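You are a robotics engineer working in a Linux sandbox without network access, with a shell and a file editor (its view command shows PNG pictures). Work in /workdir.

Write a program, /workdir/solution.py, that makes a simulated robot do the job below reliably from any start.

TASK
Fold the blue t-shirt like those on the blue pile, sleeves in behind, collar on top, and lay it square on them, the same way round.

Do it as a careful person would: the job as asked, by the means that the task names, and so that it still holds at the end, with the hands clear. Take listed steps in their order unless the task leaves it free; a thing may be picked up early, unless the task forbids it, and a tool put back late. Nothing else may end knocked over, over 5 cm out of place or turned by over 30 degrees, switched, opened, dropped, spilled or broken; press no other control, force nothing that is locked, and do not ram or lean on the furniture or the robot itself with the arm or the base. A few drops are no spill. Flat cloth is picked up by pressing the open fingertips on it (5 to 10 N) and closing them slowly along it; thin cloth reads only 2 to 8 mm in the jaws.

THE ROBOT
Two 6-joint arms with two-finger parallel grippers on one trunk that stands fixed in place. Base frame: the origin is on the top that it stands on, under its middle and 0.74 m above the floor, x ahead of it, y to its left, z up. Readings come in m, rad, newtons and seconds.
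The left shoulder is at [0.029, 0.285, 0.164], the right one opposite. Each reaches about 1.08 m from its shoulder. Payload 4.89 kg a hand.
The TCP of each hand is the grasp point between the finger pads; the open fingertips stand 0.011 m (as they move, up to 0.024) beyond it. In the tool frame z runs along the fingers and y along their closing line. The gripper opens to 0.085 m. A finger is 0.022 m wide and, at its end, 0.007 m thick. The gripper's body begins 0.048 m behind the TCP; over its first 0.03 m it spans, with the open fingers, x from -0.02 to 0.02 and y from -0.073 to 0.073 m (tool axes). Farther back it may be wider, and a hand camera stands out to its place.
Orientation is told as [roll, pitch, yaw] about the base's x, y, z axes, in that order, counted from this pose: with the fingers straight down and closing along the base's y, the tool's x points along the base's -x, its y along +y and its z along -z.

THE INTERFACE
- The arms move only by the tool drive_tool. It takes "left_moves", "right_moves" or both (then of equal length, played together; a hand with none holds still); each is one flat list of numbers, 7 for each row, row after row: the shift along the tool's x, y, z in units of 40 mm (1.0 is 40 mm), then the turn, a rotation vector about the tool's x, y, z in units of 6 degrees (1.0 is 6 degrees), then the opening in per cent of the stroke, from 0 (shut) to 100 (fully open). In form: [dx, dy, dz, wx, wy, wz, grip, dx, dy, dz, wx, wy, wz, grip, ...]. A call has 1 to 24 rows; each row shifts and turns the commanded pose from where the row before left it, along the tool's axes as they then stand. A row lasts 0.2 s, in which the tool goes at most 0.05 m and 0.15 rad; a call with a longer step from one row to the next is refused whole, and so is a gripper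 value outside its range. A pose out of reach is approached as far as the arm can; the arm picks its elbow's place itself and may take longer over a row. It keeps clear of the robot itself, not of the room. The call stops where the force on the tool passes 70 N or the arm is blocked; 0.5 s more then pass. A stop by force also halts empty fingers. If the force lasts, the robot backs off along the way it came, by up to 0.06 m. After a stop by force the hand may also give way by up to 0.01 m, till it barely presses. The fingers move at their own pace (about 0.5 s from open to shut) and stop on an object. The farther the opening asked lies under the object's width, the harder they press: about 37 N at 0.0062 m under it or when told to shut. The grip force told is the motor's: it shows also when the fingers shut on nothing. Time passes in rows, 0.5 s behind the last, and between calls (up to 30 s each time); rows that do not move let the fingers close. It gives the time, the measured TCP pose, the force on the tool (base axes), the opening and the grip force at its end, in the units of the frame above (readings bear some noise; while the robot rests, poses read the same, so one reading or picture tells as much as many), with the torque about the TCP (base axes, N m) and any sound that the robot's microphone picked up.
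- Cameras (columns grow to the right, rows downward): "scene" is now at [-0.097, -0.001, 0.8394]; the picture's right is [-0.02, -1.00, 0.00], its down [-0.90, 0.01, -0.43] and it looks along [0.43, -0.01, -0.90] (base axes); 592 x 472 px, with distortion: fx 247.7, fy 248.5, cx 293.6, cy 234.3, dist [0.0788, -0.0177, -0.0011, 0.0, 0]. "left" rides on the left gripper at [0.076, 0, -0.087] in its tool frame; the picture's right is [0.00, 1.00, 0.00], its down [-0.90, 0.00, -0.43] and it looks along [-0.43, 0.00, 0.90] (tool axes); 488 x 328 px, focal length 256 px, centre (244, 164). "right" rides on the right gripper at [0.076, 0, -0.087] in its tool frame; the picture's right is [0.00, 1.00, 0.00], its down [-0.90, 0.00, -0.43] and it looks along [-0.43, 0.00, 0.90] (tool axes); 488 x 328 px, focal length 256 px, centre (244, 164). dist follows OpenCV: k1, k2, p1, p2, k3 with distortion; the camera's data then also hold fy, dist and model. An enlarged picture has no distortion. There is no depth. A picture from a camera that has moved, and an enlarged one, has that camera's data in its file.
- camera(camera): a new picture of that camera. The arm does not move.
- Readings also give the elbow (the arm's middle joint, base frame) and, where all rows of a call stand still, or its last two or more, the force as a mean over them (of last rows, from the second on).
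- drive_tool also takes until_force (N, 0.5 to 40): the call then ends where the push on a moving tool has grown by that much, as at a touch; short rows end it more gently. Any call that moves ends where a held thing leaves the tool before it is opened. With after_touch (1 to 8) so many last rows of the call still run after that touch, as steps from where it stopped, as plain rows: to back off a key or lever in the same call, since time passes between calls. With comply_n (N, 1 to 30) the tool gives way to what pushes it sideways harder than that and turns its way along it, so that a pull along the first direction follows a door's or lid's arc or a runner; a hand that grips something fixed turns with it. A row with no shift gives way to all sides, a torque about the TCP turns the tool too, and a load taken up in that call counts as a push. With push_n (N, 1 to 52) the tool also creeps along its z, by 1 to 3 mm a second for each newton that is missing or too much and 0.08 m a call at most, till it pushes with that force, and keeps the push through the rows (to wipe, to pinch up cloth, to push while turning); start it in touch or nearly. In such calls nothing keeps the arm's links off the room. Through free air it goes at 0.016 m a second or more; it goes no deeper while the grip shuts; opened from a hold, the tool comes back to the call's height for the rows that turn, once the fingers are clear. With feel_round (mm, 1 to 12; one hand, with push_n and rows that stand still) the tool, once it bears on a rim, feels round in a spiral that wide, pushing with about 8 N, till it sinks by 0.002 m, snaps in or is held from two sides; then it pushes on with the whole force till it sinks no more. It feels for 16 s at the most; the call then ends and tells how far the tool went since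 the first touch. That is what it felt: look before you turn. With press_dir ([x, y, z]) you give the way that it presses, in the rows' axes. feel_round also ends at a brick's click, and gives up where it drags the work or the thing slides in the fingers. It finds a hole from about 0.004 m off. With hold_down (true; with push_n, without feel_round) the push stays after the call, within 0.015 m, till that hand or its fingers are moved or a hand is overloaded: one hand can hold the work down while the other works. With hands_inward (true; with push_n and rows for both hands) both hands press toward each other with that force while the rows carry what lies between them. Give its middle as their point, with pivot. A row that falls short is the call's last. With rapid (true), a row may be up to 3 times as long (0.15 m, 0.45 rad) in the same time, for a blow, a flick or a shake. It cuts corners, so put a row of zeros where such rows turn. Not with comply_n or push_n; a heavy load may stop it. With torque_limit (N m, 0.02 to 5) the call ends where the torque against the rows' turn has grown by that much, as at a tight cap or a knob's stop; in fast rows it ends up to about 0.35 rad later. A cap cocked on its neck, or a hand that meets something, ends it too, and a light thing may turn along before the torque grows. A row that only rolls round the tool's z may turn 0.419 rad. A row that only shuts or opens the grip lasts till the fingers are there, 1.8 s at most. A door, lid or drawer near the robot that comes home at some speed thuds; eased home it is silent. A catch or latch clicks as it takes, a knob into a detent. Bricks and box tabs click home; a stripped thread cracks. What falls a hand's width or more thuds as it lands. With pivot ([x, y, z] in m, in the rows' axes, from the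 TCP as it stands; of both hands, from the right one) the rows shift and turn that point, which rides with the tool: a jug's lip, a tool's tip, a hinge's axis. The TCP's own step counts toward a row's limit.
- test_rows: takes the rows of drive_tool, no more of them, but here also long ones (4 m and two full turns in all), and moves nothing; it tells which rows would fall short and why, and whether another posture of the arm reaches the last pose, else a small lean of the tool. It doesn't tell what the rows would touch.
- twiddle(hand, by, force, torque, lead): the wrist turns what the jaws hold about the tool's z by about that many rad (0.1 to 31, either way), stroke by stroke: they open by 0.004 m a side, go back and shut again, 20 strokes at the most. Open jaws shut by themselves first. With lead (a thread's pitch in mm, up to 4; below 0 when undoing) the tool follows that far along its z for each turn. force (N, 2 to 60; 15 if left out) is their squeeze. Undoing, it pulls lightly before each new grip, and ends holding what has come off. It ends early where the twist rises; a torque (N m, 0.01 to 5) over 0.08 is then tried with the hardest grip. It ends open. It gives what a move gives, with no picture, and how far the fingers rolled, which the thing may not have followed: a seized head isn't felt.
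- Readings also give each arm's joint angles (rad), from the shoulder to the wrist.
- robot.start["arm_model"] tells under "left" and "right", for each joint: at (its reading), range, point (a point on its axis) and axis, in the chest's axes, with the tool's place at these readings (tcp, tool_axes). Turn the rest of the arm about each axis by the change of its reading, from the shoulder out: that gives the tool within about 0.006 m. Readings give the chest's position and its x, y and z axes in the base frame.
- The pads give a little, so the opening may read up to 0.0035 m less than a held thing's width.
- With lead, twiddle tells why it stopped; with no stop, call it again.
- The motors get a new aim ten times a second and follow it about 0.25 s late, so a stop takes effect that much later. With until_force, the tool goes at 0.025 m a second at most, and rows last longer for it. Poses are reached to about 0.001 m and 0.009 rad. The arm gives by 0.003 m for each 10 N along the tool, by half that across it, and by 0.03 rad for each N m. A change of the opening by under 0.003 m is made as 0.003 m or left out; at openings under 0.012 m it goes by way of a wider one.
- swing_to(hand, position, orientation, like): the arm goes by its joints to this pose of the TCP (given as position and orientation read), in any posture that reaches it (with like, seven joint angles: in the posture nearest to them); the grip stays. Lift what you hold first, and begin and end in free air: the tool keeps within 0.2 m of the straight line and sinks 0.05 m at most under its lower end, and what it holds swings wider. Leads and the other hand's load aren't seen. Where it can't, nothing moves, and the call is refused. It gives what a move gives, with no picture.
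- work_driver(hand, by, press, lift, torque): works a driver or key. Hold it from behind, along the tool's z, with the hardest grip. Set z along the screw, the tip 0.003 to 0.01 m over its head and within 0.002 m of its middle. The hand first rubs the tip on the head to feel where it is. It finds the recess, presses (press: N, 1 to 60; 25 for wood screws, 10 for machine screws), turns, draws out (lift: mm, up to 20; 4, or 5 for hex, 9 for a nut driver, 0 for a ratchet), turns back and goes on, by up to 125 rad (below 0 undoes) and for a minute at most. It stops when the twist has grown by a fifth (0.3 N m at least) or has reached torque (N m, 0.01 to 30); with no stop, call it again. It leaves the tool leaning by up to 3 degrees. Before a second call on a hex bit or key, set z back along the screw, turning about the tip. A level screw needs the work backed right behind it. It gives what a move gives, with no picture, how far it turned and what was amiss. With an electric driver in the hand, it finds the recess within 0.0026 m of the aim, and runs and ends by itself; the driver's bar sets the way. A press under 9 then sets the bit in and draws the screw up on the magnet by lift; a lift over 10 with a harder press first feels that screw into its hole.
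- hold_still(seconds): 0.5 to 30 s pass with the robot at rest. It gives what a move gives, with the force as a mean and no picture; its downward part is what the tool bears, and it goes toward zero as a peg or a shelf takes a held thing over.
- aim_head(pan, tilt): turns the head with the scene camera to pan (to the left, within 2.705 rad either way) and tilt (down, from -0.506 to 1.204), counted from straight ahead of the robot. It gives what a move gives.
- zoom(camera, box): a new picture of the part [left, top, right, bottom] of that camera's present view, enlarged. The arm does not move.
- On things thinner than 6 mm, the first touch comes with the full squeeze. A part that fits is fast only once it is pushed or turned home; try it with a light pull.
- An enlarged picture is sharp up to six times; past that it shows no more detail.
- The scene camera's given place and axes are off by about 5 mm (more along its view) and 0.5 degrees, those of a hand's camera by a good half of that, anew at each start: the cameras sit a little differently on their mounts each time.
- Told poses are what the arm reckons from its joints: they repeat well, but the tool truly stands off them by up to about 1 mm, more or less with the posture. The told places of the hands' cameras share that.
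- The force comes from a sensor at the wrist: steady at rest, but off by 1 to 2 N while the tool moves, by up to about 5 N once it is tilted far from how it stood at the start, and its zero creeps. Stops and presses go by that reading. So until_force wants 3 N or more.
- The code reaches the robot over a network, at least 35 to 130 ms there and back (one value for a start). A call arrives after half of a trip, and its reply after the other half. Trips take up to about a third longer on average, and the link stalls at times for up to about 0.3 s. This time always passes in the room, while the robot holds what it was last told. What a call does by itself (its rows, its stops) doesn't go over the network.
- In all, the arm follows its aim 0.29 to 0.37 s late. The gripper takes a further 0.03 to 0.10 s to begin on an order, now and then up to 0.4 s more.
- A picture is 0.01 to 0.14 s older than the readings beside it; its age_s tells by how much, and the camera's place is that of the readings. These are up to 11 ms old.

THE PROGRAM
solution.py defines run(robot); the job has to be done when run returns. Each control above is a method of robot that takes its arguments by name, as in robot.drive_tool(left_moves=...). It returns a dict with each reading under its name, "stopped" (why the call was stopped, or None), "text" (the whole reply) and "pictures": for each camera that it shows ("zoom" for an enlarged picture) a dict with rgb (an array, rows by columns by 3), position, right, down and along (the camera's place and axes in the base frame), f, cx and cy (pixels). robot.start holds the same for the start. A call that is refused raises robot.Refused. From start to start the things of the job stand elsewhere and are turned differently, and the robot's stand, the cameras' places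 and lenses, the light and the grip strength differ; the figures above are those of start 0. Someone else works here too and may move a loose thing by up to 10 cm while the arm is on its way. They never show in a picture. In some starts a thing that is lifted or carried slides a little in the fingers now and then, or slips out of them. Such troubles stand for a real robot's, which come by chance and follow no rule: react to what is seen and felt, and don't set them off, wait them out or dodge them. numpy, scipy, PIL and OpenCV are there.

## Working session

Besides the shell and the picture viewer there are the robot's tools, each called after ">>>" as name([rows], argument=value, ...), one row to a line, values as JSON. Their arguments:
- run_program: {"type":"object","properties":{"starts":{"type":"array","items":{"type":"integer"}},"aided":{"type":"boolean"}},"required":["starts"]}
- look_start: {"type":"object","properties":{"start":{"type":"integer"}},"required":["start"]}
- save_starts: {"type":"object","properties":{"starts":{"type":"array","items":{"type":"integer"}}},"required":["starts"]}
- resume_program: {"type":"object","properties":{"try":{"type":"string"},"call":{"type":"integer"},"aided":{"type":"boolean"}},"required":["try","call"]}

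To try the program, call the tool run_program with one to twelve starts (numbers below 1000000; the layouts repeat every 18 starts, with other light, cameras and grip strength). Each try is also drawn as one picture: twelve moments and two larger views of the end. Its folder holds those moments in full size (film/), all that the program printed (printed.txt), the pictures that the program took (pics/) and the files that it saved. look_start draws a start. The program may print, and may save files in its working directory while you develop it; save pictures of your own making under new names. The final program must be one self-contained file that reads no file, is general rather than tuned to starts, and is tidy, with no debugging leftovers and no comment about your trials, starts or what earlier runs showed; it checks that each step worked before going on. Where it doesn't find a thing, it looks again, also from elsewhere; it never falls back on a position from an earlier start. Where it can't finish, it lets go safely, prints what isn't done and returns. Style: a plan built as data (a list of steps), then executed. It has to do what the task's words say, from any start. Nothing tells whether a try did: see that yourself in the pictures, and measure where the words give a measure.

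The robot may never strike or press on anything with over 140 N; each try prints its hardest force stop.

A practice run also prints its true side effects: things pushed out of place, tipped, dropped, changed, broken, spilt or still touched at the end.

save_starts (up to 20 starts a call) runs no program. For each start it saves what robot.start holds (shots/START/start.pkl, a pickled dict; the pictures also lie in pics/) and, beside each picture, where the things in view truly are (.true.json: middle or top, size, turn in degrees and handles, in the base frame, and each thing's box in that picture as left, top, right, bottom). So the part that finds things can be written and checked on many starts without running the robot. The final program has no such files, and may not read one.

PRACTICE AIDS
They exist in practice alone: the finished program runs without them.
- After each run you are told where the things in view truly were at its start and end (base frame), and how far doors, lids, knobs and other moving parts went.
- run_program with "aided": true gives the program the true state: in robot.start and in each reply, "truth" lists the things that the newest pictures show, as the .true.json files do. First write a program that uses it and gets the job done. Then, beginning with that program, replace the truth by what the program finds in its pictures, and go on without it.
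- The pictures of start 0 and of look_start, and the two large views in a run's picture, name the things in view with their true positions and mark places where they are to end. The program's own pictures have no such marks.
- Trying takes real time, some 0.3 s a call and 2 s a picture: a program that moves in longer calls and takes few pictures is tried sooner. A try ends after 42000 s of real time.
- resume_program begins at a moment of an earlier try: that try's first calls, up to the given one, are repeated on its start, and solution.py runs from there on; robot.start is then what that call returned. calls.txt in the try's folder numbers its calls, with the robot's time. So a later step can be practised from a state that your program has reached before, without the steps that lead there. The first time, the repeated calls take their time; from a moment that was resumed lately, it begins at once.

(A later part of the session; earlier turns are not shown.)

View /workdir/my/m.png

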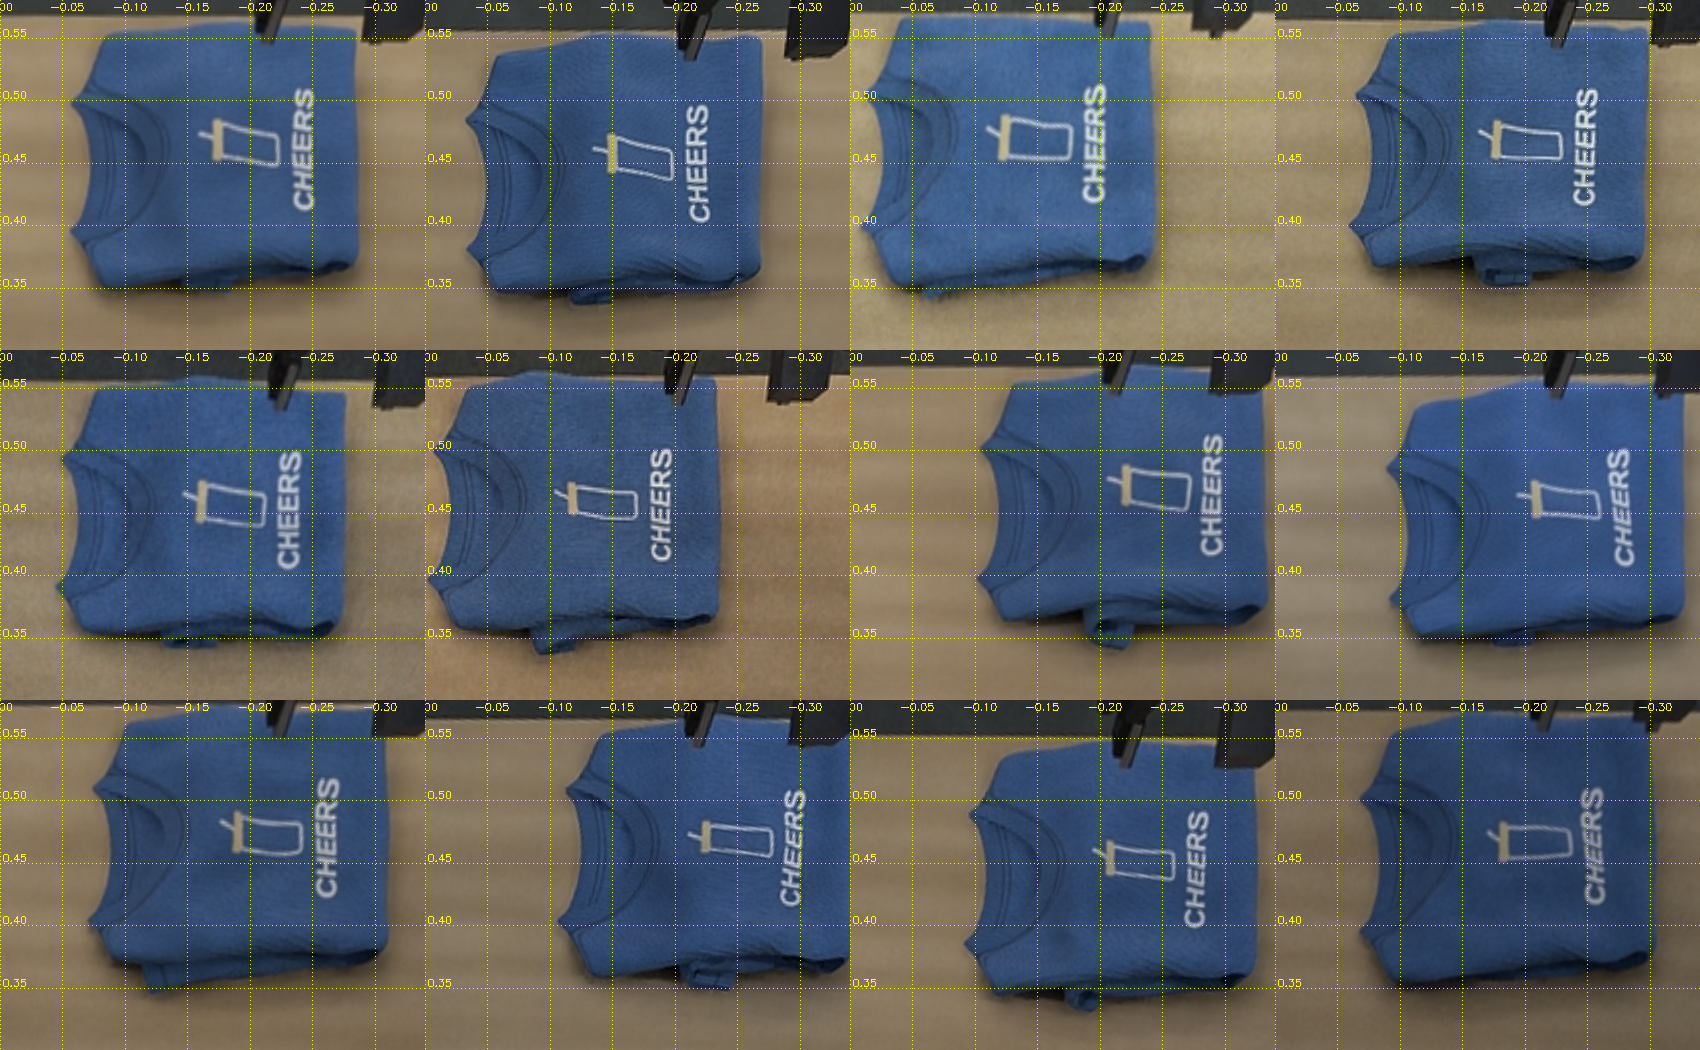

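```bash
cd /workdir && cat e5.py && cat tv.py && grep -E "variant|pinch" runs/007_start9/log.txt | cut -c1-200; ls runs/007_start9/pics/*zoom.png | wc -l
```

```text
class Frame:
    def __init__(s,o,a): s.o=np.array(o[:2],float); s.a=a; s.ex,s.n=unit(a),unit(a+Q)
    def __call__(s,x,u,z=0.): return np.r_[s.o+x*s.ex+u*s.n,z]
    def local(s,p): d=np.array(p[:2])-s.o; return np.array([d@s.ex,d@s.n])
AW=np.radians(-80); WORK=Frame(np.array([0.315,-0.045])-0.215*unit(AW),AW)
def seat(P):
    for h in HANDS:
        R=axes_of(P[h]); P[h][Z]+=0.011*abs(R[2,0])+(0.00043*P[h][GRIP]+0.005)*abs(R[2,1])
    return P
def opA(E,F):
    s0,s1=0.022,0.418; c=F((s0+s1)/2,0.097)[:2]; H=(s1-s0)/2; ang=F.a+np.pi; W=WORK; end=W.a+np.pi
    P=seat(E.ease(bar(c,0.005,ang,H,0,(0,0),36),tilt=False,margin=0.03)); L=np.array([P[h][LEAN] for h in HANDS])
    hover=E.ease(bar(c+[0.03,-0.3*c[1]],0.15,ang,H-0.03,0,L,36))
    def B(p,z,f,tilt=0,lean=L): return E.ease(bar(p,z,ang+(end-ang)*f,H+0.003,tilt,lean),margin=0.025)
    lift=[B((c[0]+0.03,c[1]*0.85),0.066,0),B((0.41,c[1]*0.4),0.176,0.16),B((0.46,0),0.276,0.4),B((0.50,0),0.346,0.65),B(W(0.22,0.28),0.376,1)]
    lay=[B(W(0.22,0.265),0.346,1),B(W(0.22,0.10),0.19,1,0,(0.1,0.15)),B(W(0.22,-0.05),0.045,1,-0.15,(0.2,0.3)),B(W(0.22,-0.082),0.015,1,-0.15,(0.2,0.3))]
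    return hover,P,lift,lay
def opB(E,F,sleeve,hem):
    w=0.0125; g=30; A=np.array([sleeve+[0.016,-0.016-w],hem+[-0.02,-0.01-w]]); ang=F.a+np.pi
    P=seat(pair(F(*A[0],0.005),F(*A[1],0.005),ang,0,(0,0),g)); hover=edit(P,dz=0.10)
    u0=A[:,1]-w; u1=0.195-u0; r=(u0-u1)/2; ways=[]
    for th in np.radians([25,55,90,125,155,180]):
        u=(u0+u1)/2+r*np.cos(th); z=0.004+np.array([0.65,0.8])*r*np.sin(th)+0.012*th/np.pi
        ways.append(E.ease(pair(F(A[0,0],u[0],z[0]),F(A[1,0],u[1],z[1]),ang,-0.35*th/np.pi,(0,0.15*th/np.pi)),margin=0.025))
    return hover,P,-w*F.n,ways
def opC(E,F,length,height,g):
    w=0.00043*g; t=0.078; c=0.013+w; ang=F.a+3*Q
    P=seat(pair(F(c,-t,0.007),F(c,t,0.007),ang,0,(-0.1,-0.15),g,(-2,-2))); hover=E.ease(edit(P,dz=0.10))
    s0=c+w; s1=length+0.006-s0; r=(s1-s0)/2; ways=[]
    for th in np.radians([20,45,70,90,110,135,160,180]):
        k=th/np.pi; x=(s0+s1)/2-r*np.cos(th); z=0.006+min(height*np.sin(th)**1.3,1.0*r*(1-np.cos(th))+0.02)+0.018*k
        ways.append(E.ease(pair(F(x,-t-0.001,z),F(x,t+0.001,z),ang,-0.15*np.sin(th)+0.1*k,(-0.1-0.1*k,-0.15-0.2*k),0,(-2,-2)),margin=0.025))
    return hover,P,w*F.ex,ways
def opD(E,F,pile,kind):
    """F: origin at the neck, x toward the fold"""
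    pc,pa=pile; G=Frame(pc,pa); shift=None
    if kind<2:
        g=(60,80)[kind]; w=0.00043*g; t=0.106-w; x=0.035; lean=-np.arcsin(0.011/(2*w)); tilt=0.3; along=(-1,-1); z=0.002; L=np.array([lean,lean]); held=x
    elif kind==2:
        g=70; w=0.03; t=0.072; x=0.015+w; tilt=0; along=(-2,-2); z=0.013; L=np.array([-0.2,-0.35]); held=x+w; shift=w*F.ex
    else:
        g=60; w=0.026; t=0.075; x=w-0.012; tilt=-0.2; along=(-2,-2); z=0.002; L=np.array([-0.2,-0.35]); held=x+w; shift=w*F.ex
    P=seat(pair(F(x,t,z),F(x,-t,z),F.a+Q,tilt,L,g,along)); hover=edit(P,dz=0.10)
    def B(p,z,k,tilt):
        a=F.a+(pa-F.a)*k+Q; p=np.array(p[:2]); n=unit(a)
        return E.ease(pair(np.r_[p+t*n,z],np.r_[p-t*n,z],a,tilt,L,0,along),margin=0.025)
    length=0.218-held; d=-0.096+held
    lift=[B(F(held+0.03,0),0.06,0,0.3),B(F(0.16,0),0.18,0,0.3),B(F(0.24,0),0.07+length,0.15,0.2),B((F(0.22,0)[:2]+G(0.12,0)[:2])/2+[0.03,0],0.075+length,0.7,0.1),B(G(0.135,0),0.07+length,1,0)]
    lay=[B(G(0.125,0),0.045+length,1,0),B(G((0.12+d)/2,0),0.055+length/2,1,0.3),B(G(d+0.02,0),0.088,1,0.55),B(G(d,0),0.068,1,0.55)]
    return hover,P,shift,lift,lay
def looks(b,tag,**k):
    b.r.camera(camera='left'); b.r.camera(camera='right'); return tr(snap(b,**k),tag)
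def pileview(E,pc,right): return E.ease({'left':np.r_[pc[0]+0.02,pc[1]+0.02,0.22,-0.5,0,0.4,100],'right':right})
def rigid(A,B):
    A,B=np.array(A),np.array(B); a,b=A-A.mean(0),B-B.mean(0)
    th=np.arctan2((a[:,0]*b[:,1]-a[:,1]*b[:,0]).sum(),(a*b).sum()); F=Frame((0,0),th)
    return Frame(B.mean(0)-F(*A.mean(0))[:2],th)
def away(E,way,g):
    op=edit(way,grip=g); return [op,op,edit(op,back=0.015),edit(op,back=0.03),E.ease(edit(op,back=0.065),margin=0.025)]
def release(b,way,g,*more): b.move(*away(b.body,way,g),*more)
def run(robot):
    b=Bot(robot); E=b.body; v=variant(robot); print('wall',time.strftime('%X'),v)
    pile=pile_truth(tr(snap(b),'start'))
    height=(0.07,0.12,0.17)[v%3]; kind=v//3%4; gC=(36,50)[v%2]
    print('variant',height,kind,gC)
    hover,P,lift,lay=opA(E,Frame(*shirt_frame(robot.start)))
    b.move(hover,edit(P,dz=0.03),P); b.pinch(); b.show('pinchA lean %.1f'%P['left'][LEAN])
    b.move(*lift); b.show('hang')
    pile=pile_truth(tr(snap(b),'hang'),pile)
    b.move(*lay,step=0.035); b.show('laid')
    release(b,lay[-1],40,VIEW); T=shirt_truth(looks(b,'A')); c=np.array(T['own_corners'])[:,:2]
    F=rigid([(0,0),(0.433,0.165),(0.092,0.256)],[T['neck'][:2],c[0],c[3]]); print('frame',F.o,np.degrees(F.a),F.local(c[3]),F.local(c[0]))
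    hover,P,shift,ways=opB(E,F,F.local(c[3]),F.local(c[0]))
    b.move(hover); looks(b,'hoverB'); b.move(edit(P,dz=0.02),P); b.pinch(7,6,3,shift); b.show('pinchB')
    b.move(*ways,step=0.025); b.show('laidB'); looks(b,'laidB')
    release(b,ways[-1],35,VIEW); res=looks(b,'B'); T=shirt_truth(res); c=np.array(T['own_corners'])[:,:2]
    F=Frame(T['neck'],F.a); length=(F.local(c[0])[0]+F.local(c[1])[0])/2; print('length',length,F.local(c[0]),F.local(c[1]),F.local(c[2]),F.local(c[3]))
    pile=pile_truth(res,pile)
    if pile is None: b.move(pileview(E,(0.35,0.4),VIEW['right'])); pile=pile_truth(robot.camera(camera='left'),pile)
    hover,P,shift,ways=opC(E,F,length,height,gC)
    b.move(hover); looks(b,'hoverC'); b.move(edit(P,dz=0.02),P); b.pinch(7,8,3,shift); b.show('pinchC')
    b.move(*ways[:5],step=0.03); looks(b,'midC'); b.move(*ways[5:],step=0.03); b.show('laidC'); looks(b,'laidC')
    release(b,ways[-1],35,edit(ways[-1],dz=0.13,grip=60)); res=looks(b,'C'); T=shirt_truth(res); pile=pile_truth(res,pile)
    F=Frame(T['neck'],F.a+np.pi)
    hover,P,shift,lift,lay=opD(E,F,pile,kind)
    b.move(hover); looks(b,'hoverD'); b.move(edit(P,dz=0.025),P); b.pinch(8,10,3,shift); b.show('pinchD'); looks(b,'pinchD')
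    b.move(*lift[:3],step=0.035); b.show('lift'); looks(b,'lift')
    b.move(*lift[3:]); b.show('over'); looks(b,'over')
    b.move(*lay,step=0.028); b.show('laid'); looks(b,'laid')
    pc=pile[0]
    release(b,lay[-1],40,E.ease(edit(lay[-1],back=0.09,dz=0.04,grip=40))); b.move(pileview(E,pc,np.r_[0.42,0.05,0.13,b.at['right'][YAW],0,0,100]))
    looks(b,'end',c=(*pc,0.05),half=0.2); b.show('end')
VIEW=edit(bar((0.40,-0.04),0.22,Q+0.17,0.2),grip=100)
import sys
from kin import *
def grid(im,x0,y0,res,step=0.05):
    im=im.copy()
    for x in np.arange(-0.2,0.8,step):
        r=int(round((x0-x)/res))
        if 0<=r<im.shape[0]: im[r,::4]=(0,255,255); cv2.putText(im,'%.2f'%x,(2,r-2),0,0.35,(0,255,255))
    for y in np.arange(-0.6,0.8,step):
        c=int(round((y0-y)/res))
        if 0<=c<im.shape[1]: im[::4,c]=(0,255,255); cv2.putText(im,'%.2f'%y,(c-12,10),0,0.35,(0,255,255))
    return im
if __name__=='__main__':
    x0,x1,y0,y1,res,z=map(float,sys.argv[1].split(',')); cols=int(sys.argv[2])
    ims=[grid(topview(loadpic(f),x0,x1,y0,y1,res,z),x0,y0,res) for f in sys.argv[3:]]
    while len(ims)%cols: ims.append(0*ims[0])
    cv2.imwrite('my/m.png',np.vstack([np.hstack(ims[i:i+cols]) for i in range(0,len(ims),cols)]))
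variant 0.07 3 50
pinchA lean 0.2 t=12.6 (463) | [0.101, 0.054, 0.002] F[2, 0, 5] g3.3 | [0.498, 0.056, -0.0] F[-1, 0, 8] g3.9
pinchB t=34.5 (1510) | [0.488, 0.089, 0.0] F[2, 0, 7] g3.6 | [0.454, -0.226, 0.0] F[1, -1, 8] g4.8
pinchC t=53.5 (2227) | [0.211, 0.093, 0.002] F[-1, 2, 7] g6.9 | [0.365, 0.115, 0.002] F[-1, 2, 7] g8.1
pinchD t=72.9 (3206) | [0.263, -0.235, 0.002] F[-1, -2, 8] g8.4 | [0.406, -0.214, 0.003] F[1, -3, 9] g7.5
   T pinchD [[0.379, -0.25, 0.024], [0.321, -0.259, 0.021], [0.379, -0.176, 0.021], [0.322, -0.147, 0.005]] neck [0.334, -0.246, 0.036] top 0.05 []
16
```

```bash
cd /workdir && python tv.py 0.57,0.12,0.24,-0.34,0.0012,0.005 4 $(./P 007 zoom 3 0 1 2 3) $(./P 007 zoom 6 0 1 2 3 4 5 6 7 8 9 10 11) && cp my/m.png my/m1.png && python tv.py 0.50,0.16,0.06,-0.34,0.001,0.02 4 $(./P 007 zoom 10 0 1 2 3 4 5 6 7 8 9 10 11)
```

```text
(no output)
```

View /workdir/my/m1.png

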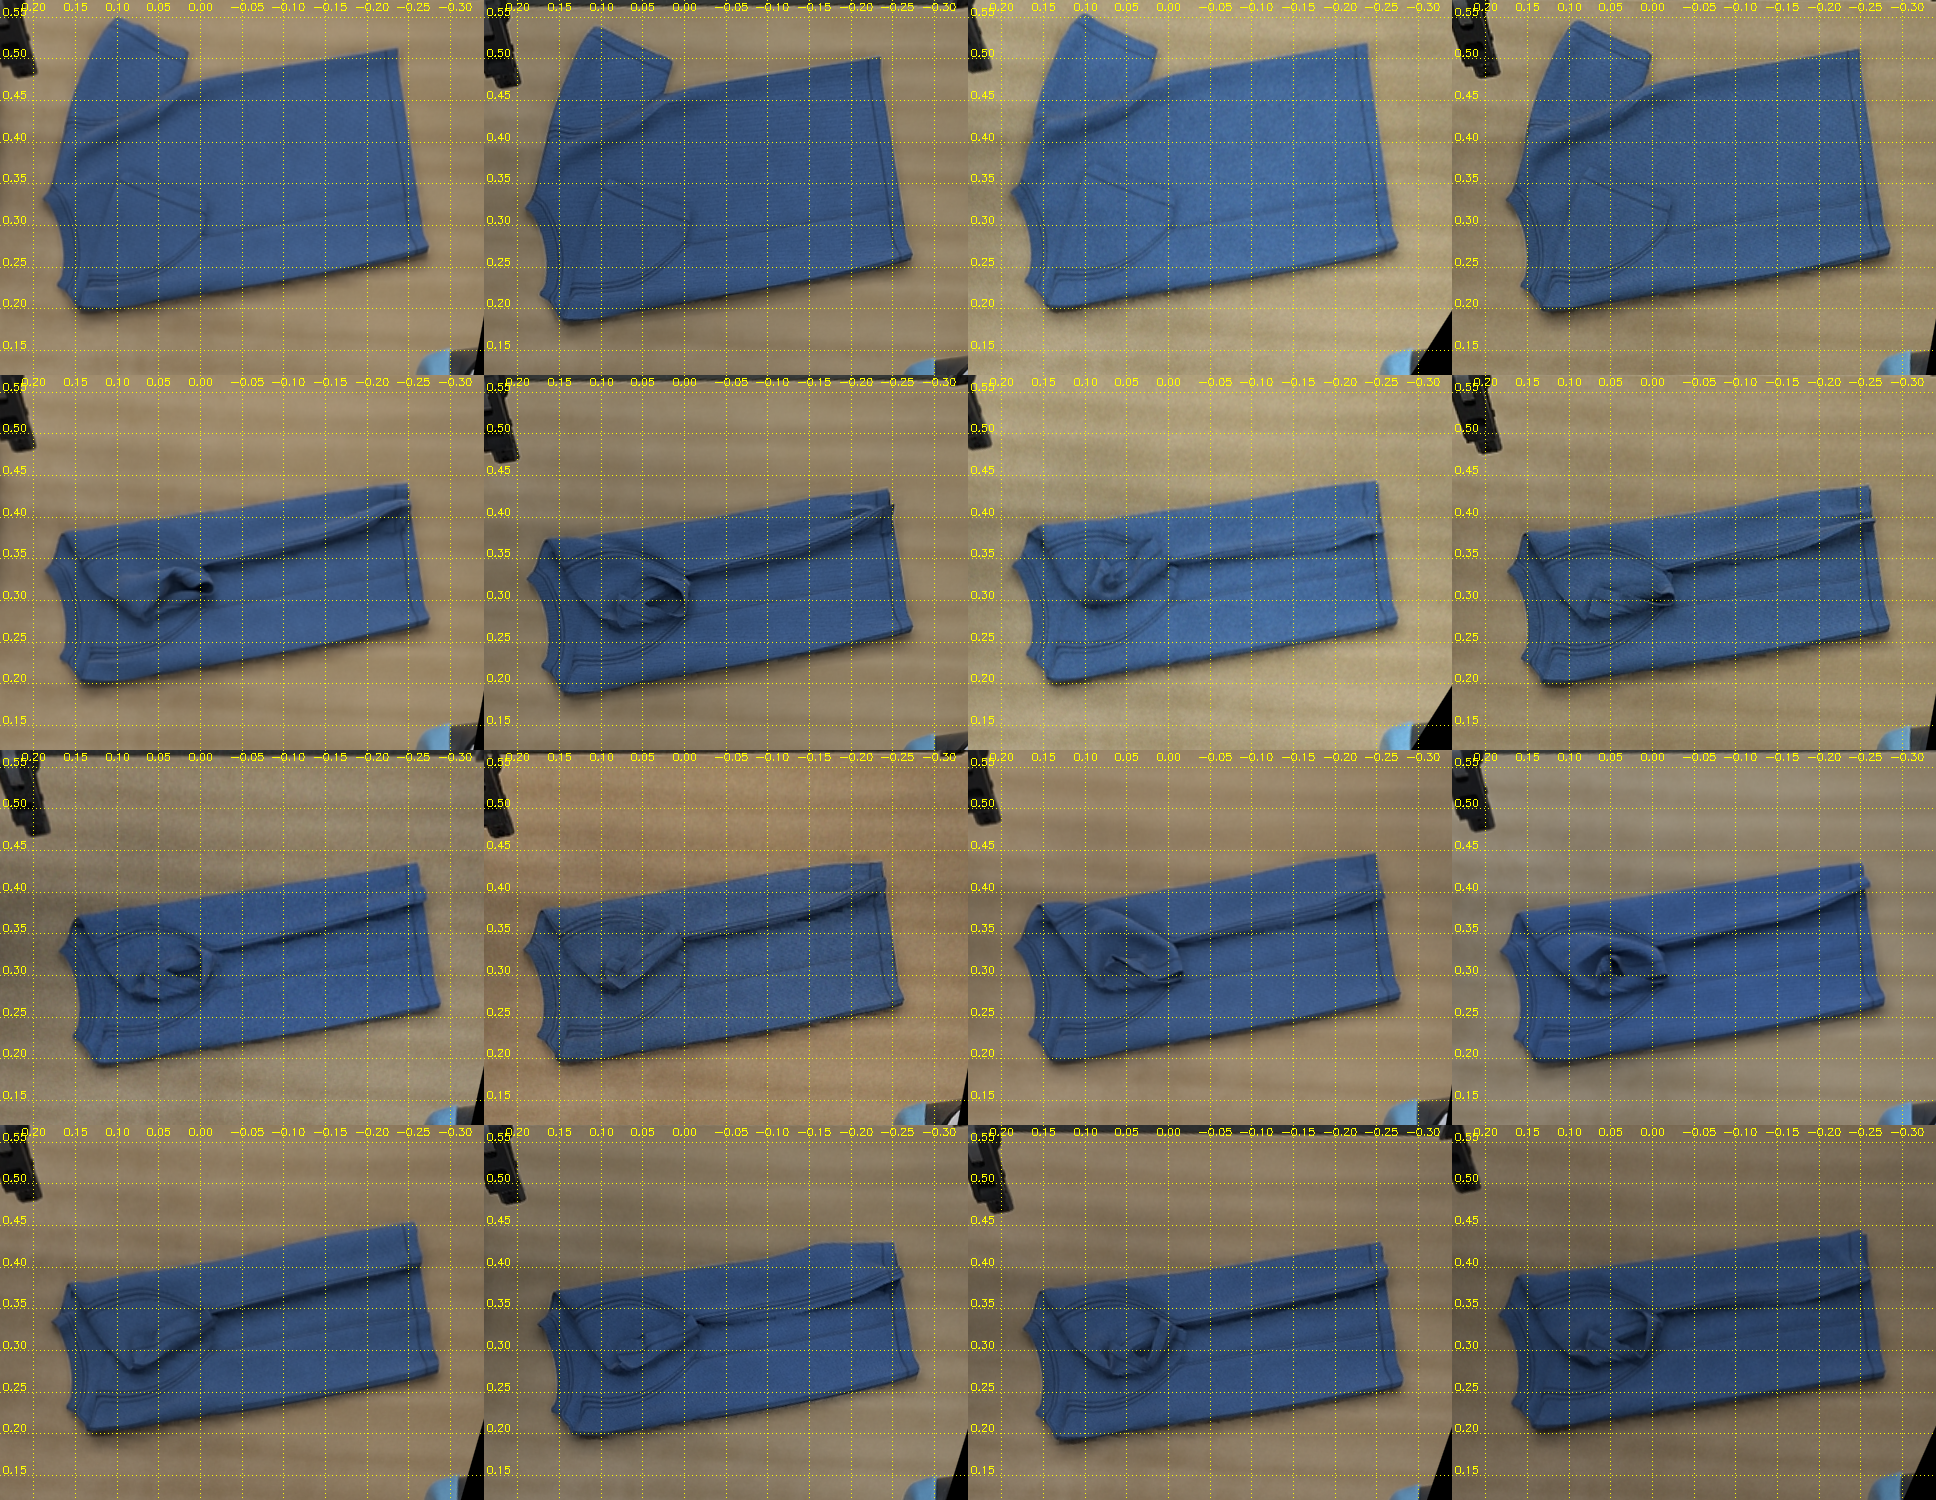

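View /workdir/my/m.png

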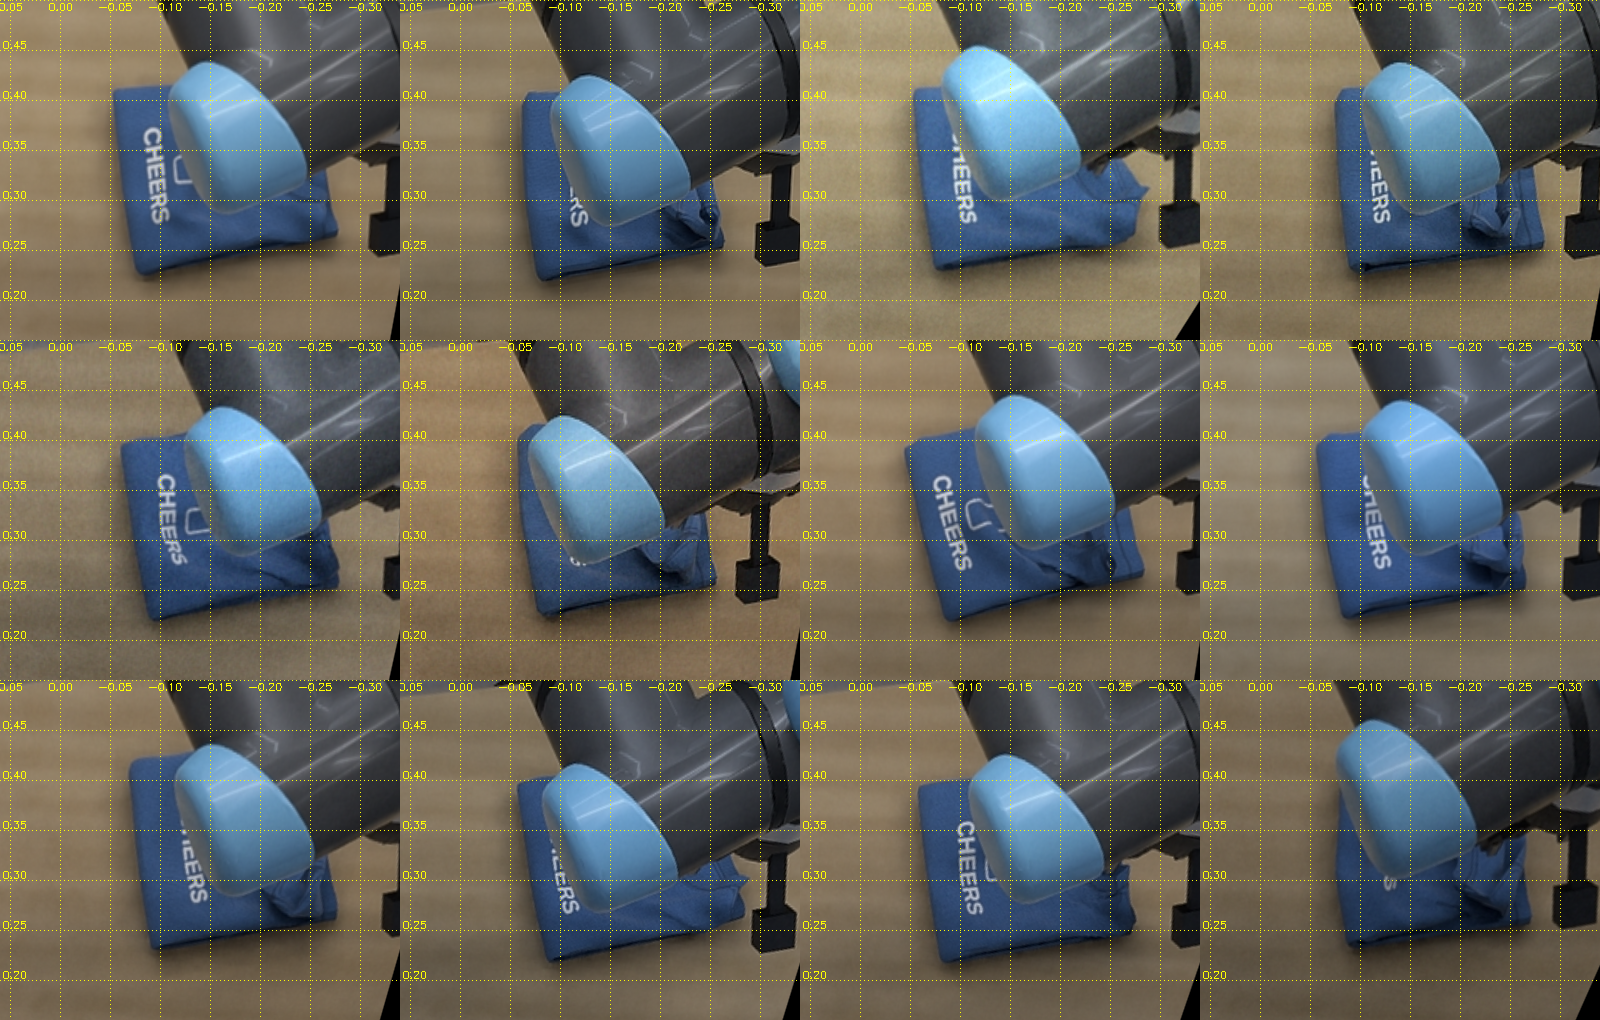

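```bash
cd /workdir && cat e4.py | sed -n 1,200p | cut -c1-230; for i in 0 1 2 3 4 5 6 7 8 9 10 11; do grep -E "variant|T end" runs/006_start$i/log.txt | cut -c1-220; done; python tv.py 0.56,0.18,0.6,0.22,0.0008,0.055 4 $(for i in 0 1 2 3 4 5 6 7 8 9 10 11; do ls runs/006_start$i/pics/*_left.png | tail -1; done)
```

```text
def op1(E,o,a,side=1,s0=0.022):
    ex,ey=unit(a),unit(a+Q); s1=0.418
    c=o+ex*(s0+s1)/2+side*0.097*ey; H=(s1-s0)/2; ang=a+(np.pi if side>0 else 0)
    P=E.ease(bar(c,0.006,ang,H,0,(0,0),36),tilt=False,margin=0.03)
    L=[P[h][LEAN] for h in HANDS]
    for h in HANDS: P[h][Z]+=0.011*abs(np.sin(P[h][LEAN]))
    hover=E.ease(bar(c+[0.03,-0.3*c[1]],0.15,ang,H-0.03,0,L,36))
    H2=H+0.003
    def B(x,y,z,f,tilt=0): return E.ease(bar((x,y),z,ang+(Q-ang)*f,H2,tilt,L))
    lift=[B(c[0]+0.03,c[1]*0.85,0.066,0),B(0.41,c[1]*0.4,0.176,0.16),B(0.46,0,0.276,0.4),B(0.50,0,0.346,0.65),B(0.57,0,0.376,1)]
    lay=[B(0.55,0,0.346,1),B(0.42,0,0.246,1),B(0.32,0,0.186,1)]
    back=[B(0.39,0,0.176,1,0.15),B(0.45,0,0.106,1,0.35),B(0.515,0,0.036,1,0.5),B(0.535,0,0.016,1,0.5)]
    return hover,P,lift,lay,back
def op2(E,o,a,pc,pa,lean,inset,opening):
    ex=unit(a); c=o+0.22*ex; ang=a+Q; H=0.095-inset; L=(0,lean)
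    P=bar(c,0.016,ang,H,0,L,opening); end=pa+Q; f=unit(pa)
    def B(p,z,k,tilt=0): return E.ease(bar(p,z,ang+(end-ang)*k,H+0.001,tilt,L))
    lift=[B(c,0.236,0),B((c+pc)/2,0.30,0.6,0.3),B(pc-0.07*f-0.05*unit(pa+Q),0.30,1,0.6),B(pc-0.11*f,0.28,1,0.6)]
    lay=[B(pc+d*f,z,1,0.6) for d,z in ((-0.10,0.25),(-0.05,0.202),(0.005,0.151),(0.08,0.078),(0.10,0.058))]
    return edit(P,dz=0.12),P,lift,lay
def looks(b,tag,**k):
    b.r.camera(camera='left'); b.r.camera(camera='right'); return tr(snap(b,**k),tag)
def pileview(E,pc,right): return E.ease({'left':np.r_[pc[0]+0.02,pc[1]+0.02,0.22,-0.5,0,0.4,100],'right':right})
def run(robot):
    b=Bot(robot); E=b.body; v=variant(robot); print('wall',time.strftime('%X'),v)
    pile=pile_truth(tr(snap(b),'start'))
    o,a=shirt_frame(robot.start)
    lean2=-0.25 if v%2 else -0.4; inset=0.02 if v%4<2 else 0.03; opening=(40,55,70)[v%3]
    print('variant',lean2,inset,opening)
    hover,P,lift,lay,back=op1(E,o,a)
    b.move(hover); o,a=shirt_frame(looks(b,'hover'))
    hover,P,lift,lay,back=op1(E,o,a)
    b.move(edit(P,dz=0.03),P); b.pinch(); b.show('pinch1 lean %.1f'%P['left'][LEAN])
    b.move(*lift); b.show('hang')
    pile=pile_truth(tr(snap(b),'hang'),pile)
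    b.move(*lay,step=0.035); looks(b,'turn')
    b.move(*back,step=0.03); b.show('laid')
    op=edit(back[-1],grip=30)
    b.move(op,op,edit(op,back=0.015),edit(op,back=0.03),edit(op,back=0.07),VIEW); res=looks(b,'strip')
    o,a=shirt_frame(res); pc,pa=pile=pile_truth(res,pile)
    b.move(pileview(E,pc,VIEW['right'])); pc,pa=pile=pile_truth(robot.camera(camera='left'),pile)
    hover,P,lift,lay=op2(E,o,a,pc,pa,lean2,inset,opening)
    b.move(hover); res=looks(b,'hover2')
    b.move(edit(P,dz=0.03),P); b.pinch(8,6,4); b.show('pinch2')
    b.move(*lift[:2]); b.show('carry'); pc,pa=pile=pile_truth(looks(b,'carry'),pile)
    hover,P,lift,lay=op2(E,o,a,pc,pa,lean2,inset,opening)
    b.move(*lift[2:]); b.show('over'); looks(b,'over')
    b.move(*lay,step=0.028); b.show('laid'); looks(b,'laid')
    op=edit(lay[-1],grip=35)
    b.move(op,op,edit(op,back=0.015),edit(op,back=0.03),edit(op,back=0.07,dz=0.02),pileview(E,pc,np.r_[0.42,0.05,0.13,Q,0,-0.5,100]))
    looks(b,'end',c=(*pc,0.05),half=0.2); b.show('end')
VIEW=edit(bar((0.45,0),0.22,Q,0.2),grip=100)
variant -0.4 0.02 40
   T end [[0.339, 0.251, 0.002], [0.333, 0.424, 0.048], [0.355, 0.355, 0.047], [0.312, 0.299, 0.043]] neck [0.286, 0.365, 0.043] top 0.073 [([0.402, 0.343], 85.0)]
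variant -0.25 0.02 55
   T end [[0.274, 0.368, 0.043], [0.241, 0.499, 0.058], [0.285, 0.439, 0.056], [0.266, 0.46, 0.05]] neck [0.226, 0.428, 0.043] top 0.079 [([0.316, 0.467], 109.0)]
variant -0.4 0.03 70
   T end [[0.338, 0.314, 0.058], [0.313, 0.426, 0.058], [0.363, 0.376, 0.052], [0.362, 0.413, 0.047]] neck [0.304, 0.37, 0.043] top 0.075 [([0.394, 0.398], 103.0)]
variant -0.25 0.03 40
   T end [[0.252, 0.265, 0.002], [0.239, 0.439, 0.052], [0.255, 0.384, 0.049], [0.236, 0.309, 0.043]] neck [0.189, 0.392, 0.042] top 0.076 [([0.306, 0.371], 86.0)]
variant -0.4 0.02 55
   T end [[0.311, 0.307, 0.046], [0.307, 0.464, 0.008], [0.28, 0.44, 0.044], [0.307, 0.363, 0.049]] neck [0.277, 0.356, 0.043] top 0.077 [([0.38, 0.39], 106.0)]
variant -0.25 0.02 70
   T end [[0.308, 0.35, 0.048], [0.333, 0.455, 0.054], [0.35, 0.377, 0.054], [0.35, 0.403, 0.049]] neck [0.296, 0.397, 0.043] top 0.074 [([0.396, 0.384], 84.0)]
variant -0.4 0.03 40
   T end [[0.312, 0.274, 0.003], [0.299, 0.441, 0.059], [0.329, 0.375, 0.047], [0.292, 0.305, 0.05]] neck [0.262, 0.402, 0.04] top 0.075 [([0.377, 0.37], 86.0)]
variant -0.25 0.03 55
   T end [[0.308, 0.324, 0.048], [0.266, 0.447, 0.047], [0.332, 0.388, 0.055], [0.327, 0.418, 0.053]] neck [0.278, 0.372, 0.043] top 0.078 [([0.371, 0.404], 110.0)]
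variant -0.4 0.02 70
   T end [[0.27, 0.318, 0.056], [0.271, 0.456, 0.054], [0.313, 0.361, 0.051], [0.301, 0.398, 0.047]] neck [0.251, 0.383, 0.043] top 0.079 [([0.347, 0.382], 93.0)]
variant -0.25 0.02 40
   T end [[0.335, 0.257, 0.002], [0.332, 0.436, 0.054], [0.359, 0.363, 0.047], [0.314, 0.281, 0.043]] neck [0.287, 0.376, 0.043] top 0.076 [([0.405, 0.357], 88.0)]
variant -0.4 0.03 55
   T end [[0.213, 0.413, 0.045], [0.23, 0.506, 0.055], [0.253, 0.442, 0.057], [0.233, 0.452, 0.054]] neck [0.201, 0.458, 0.043] top 0.076 [([0.299, 0.445], 81.0)]
variant -0.25 0.03 70
   T end [[0.309, 0.331, 0.059], [0.349, 0.457, 0.055], [0.365, 0.399, 0.058], [0.383, 0.43, 0.051]] neck [0.313, 0.416, 0.043] top 0.077 [([0.406, 0.405], 86.0)]
```

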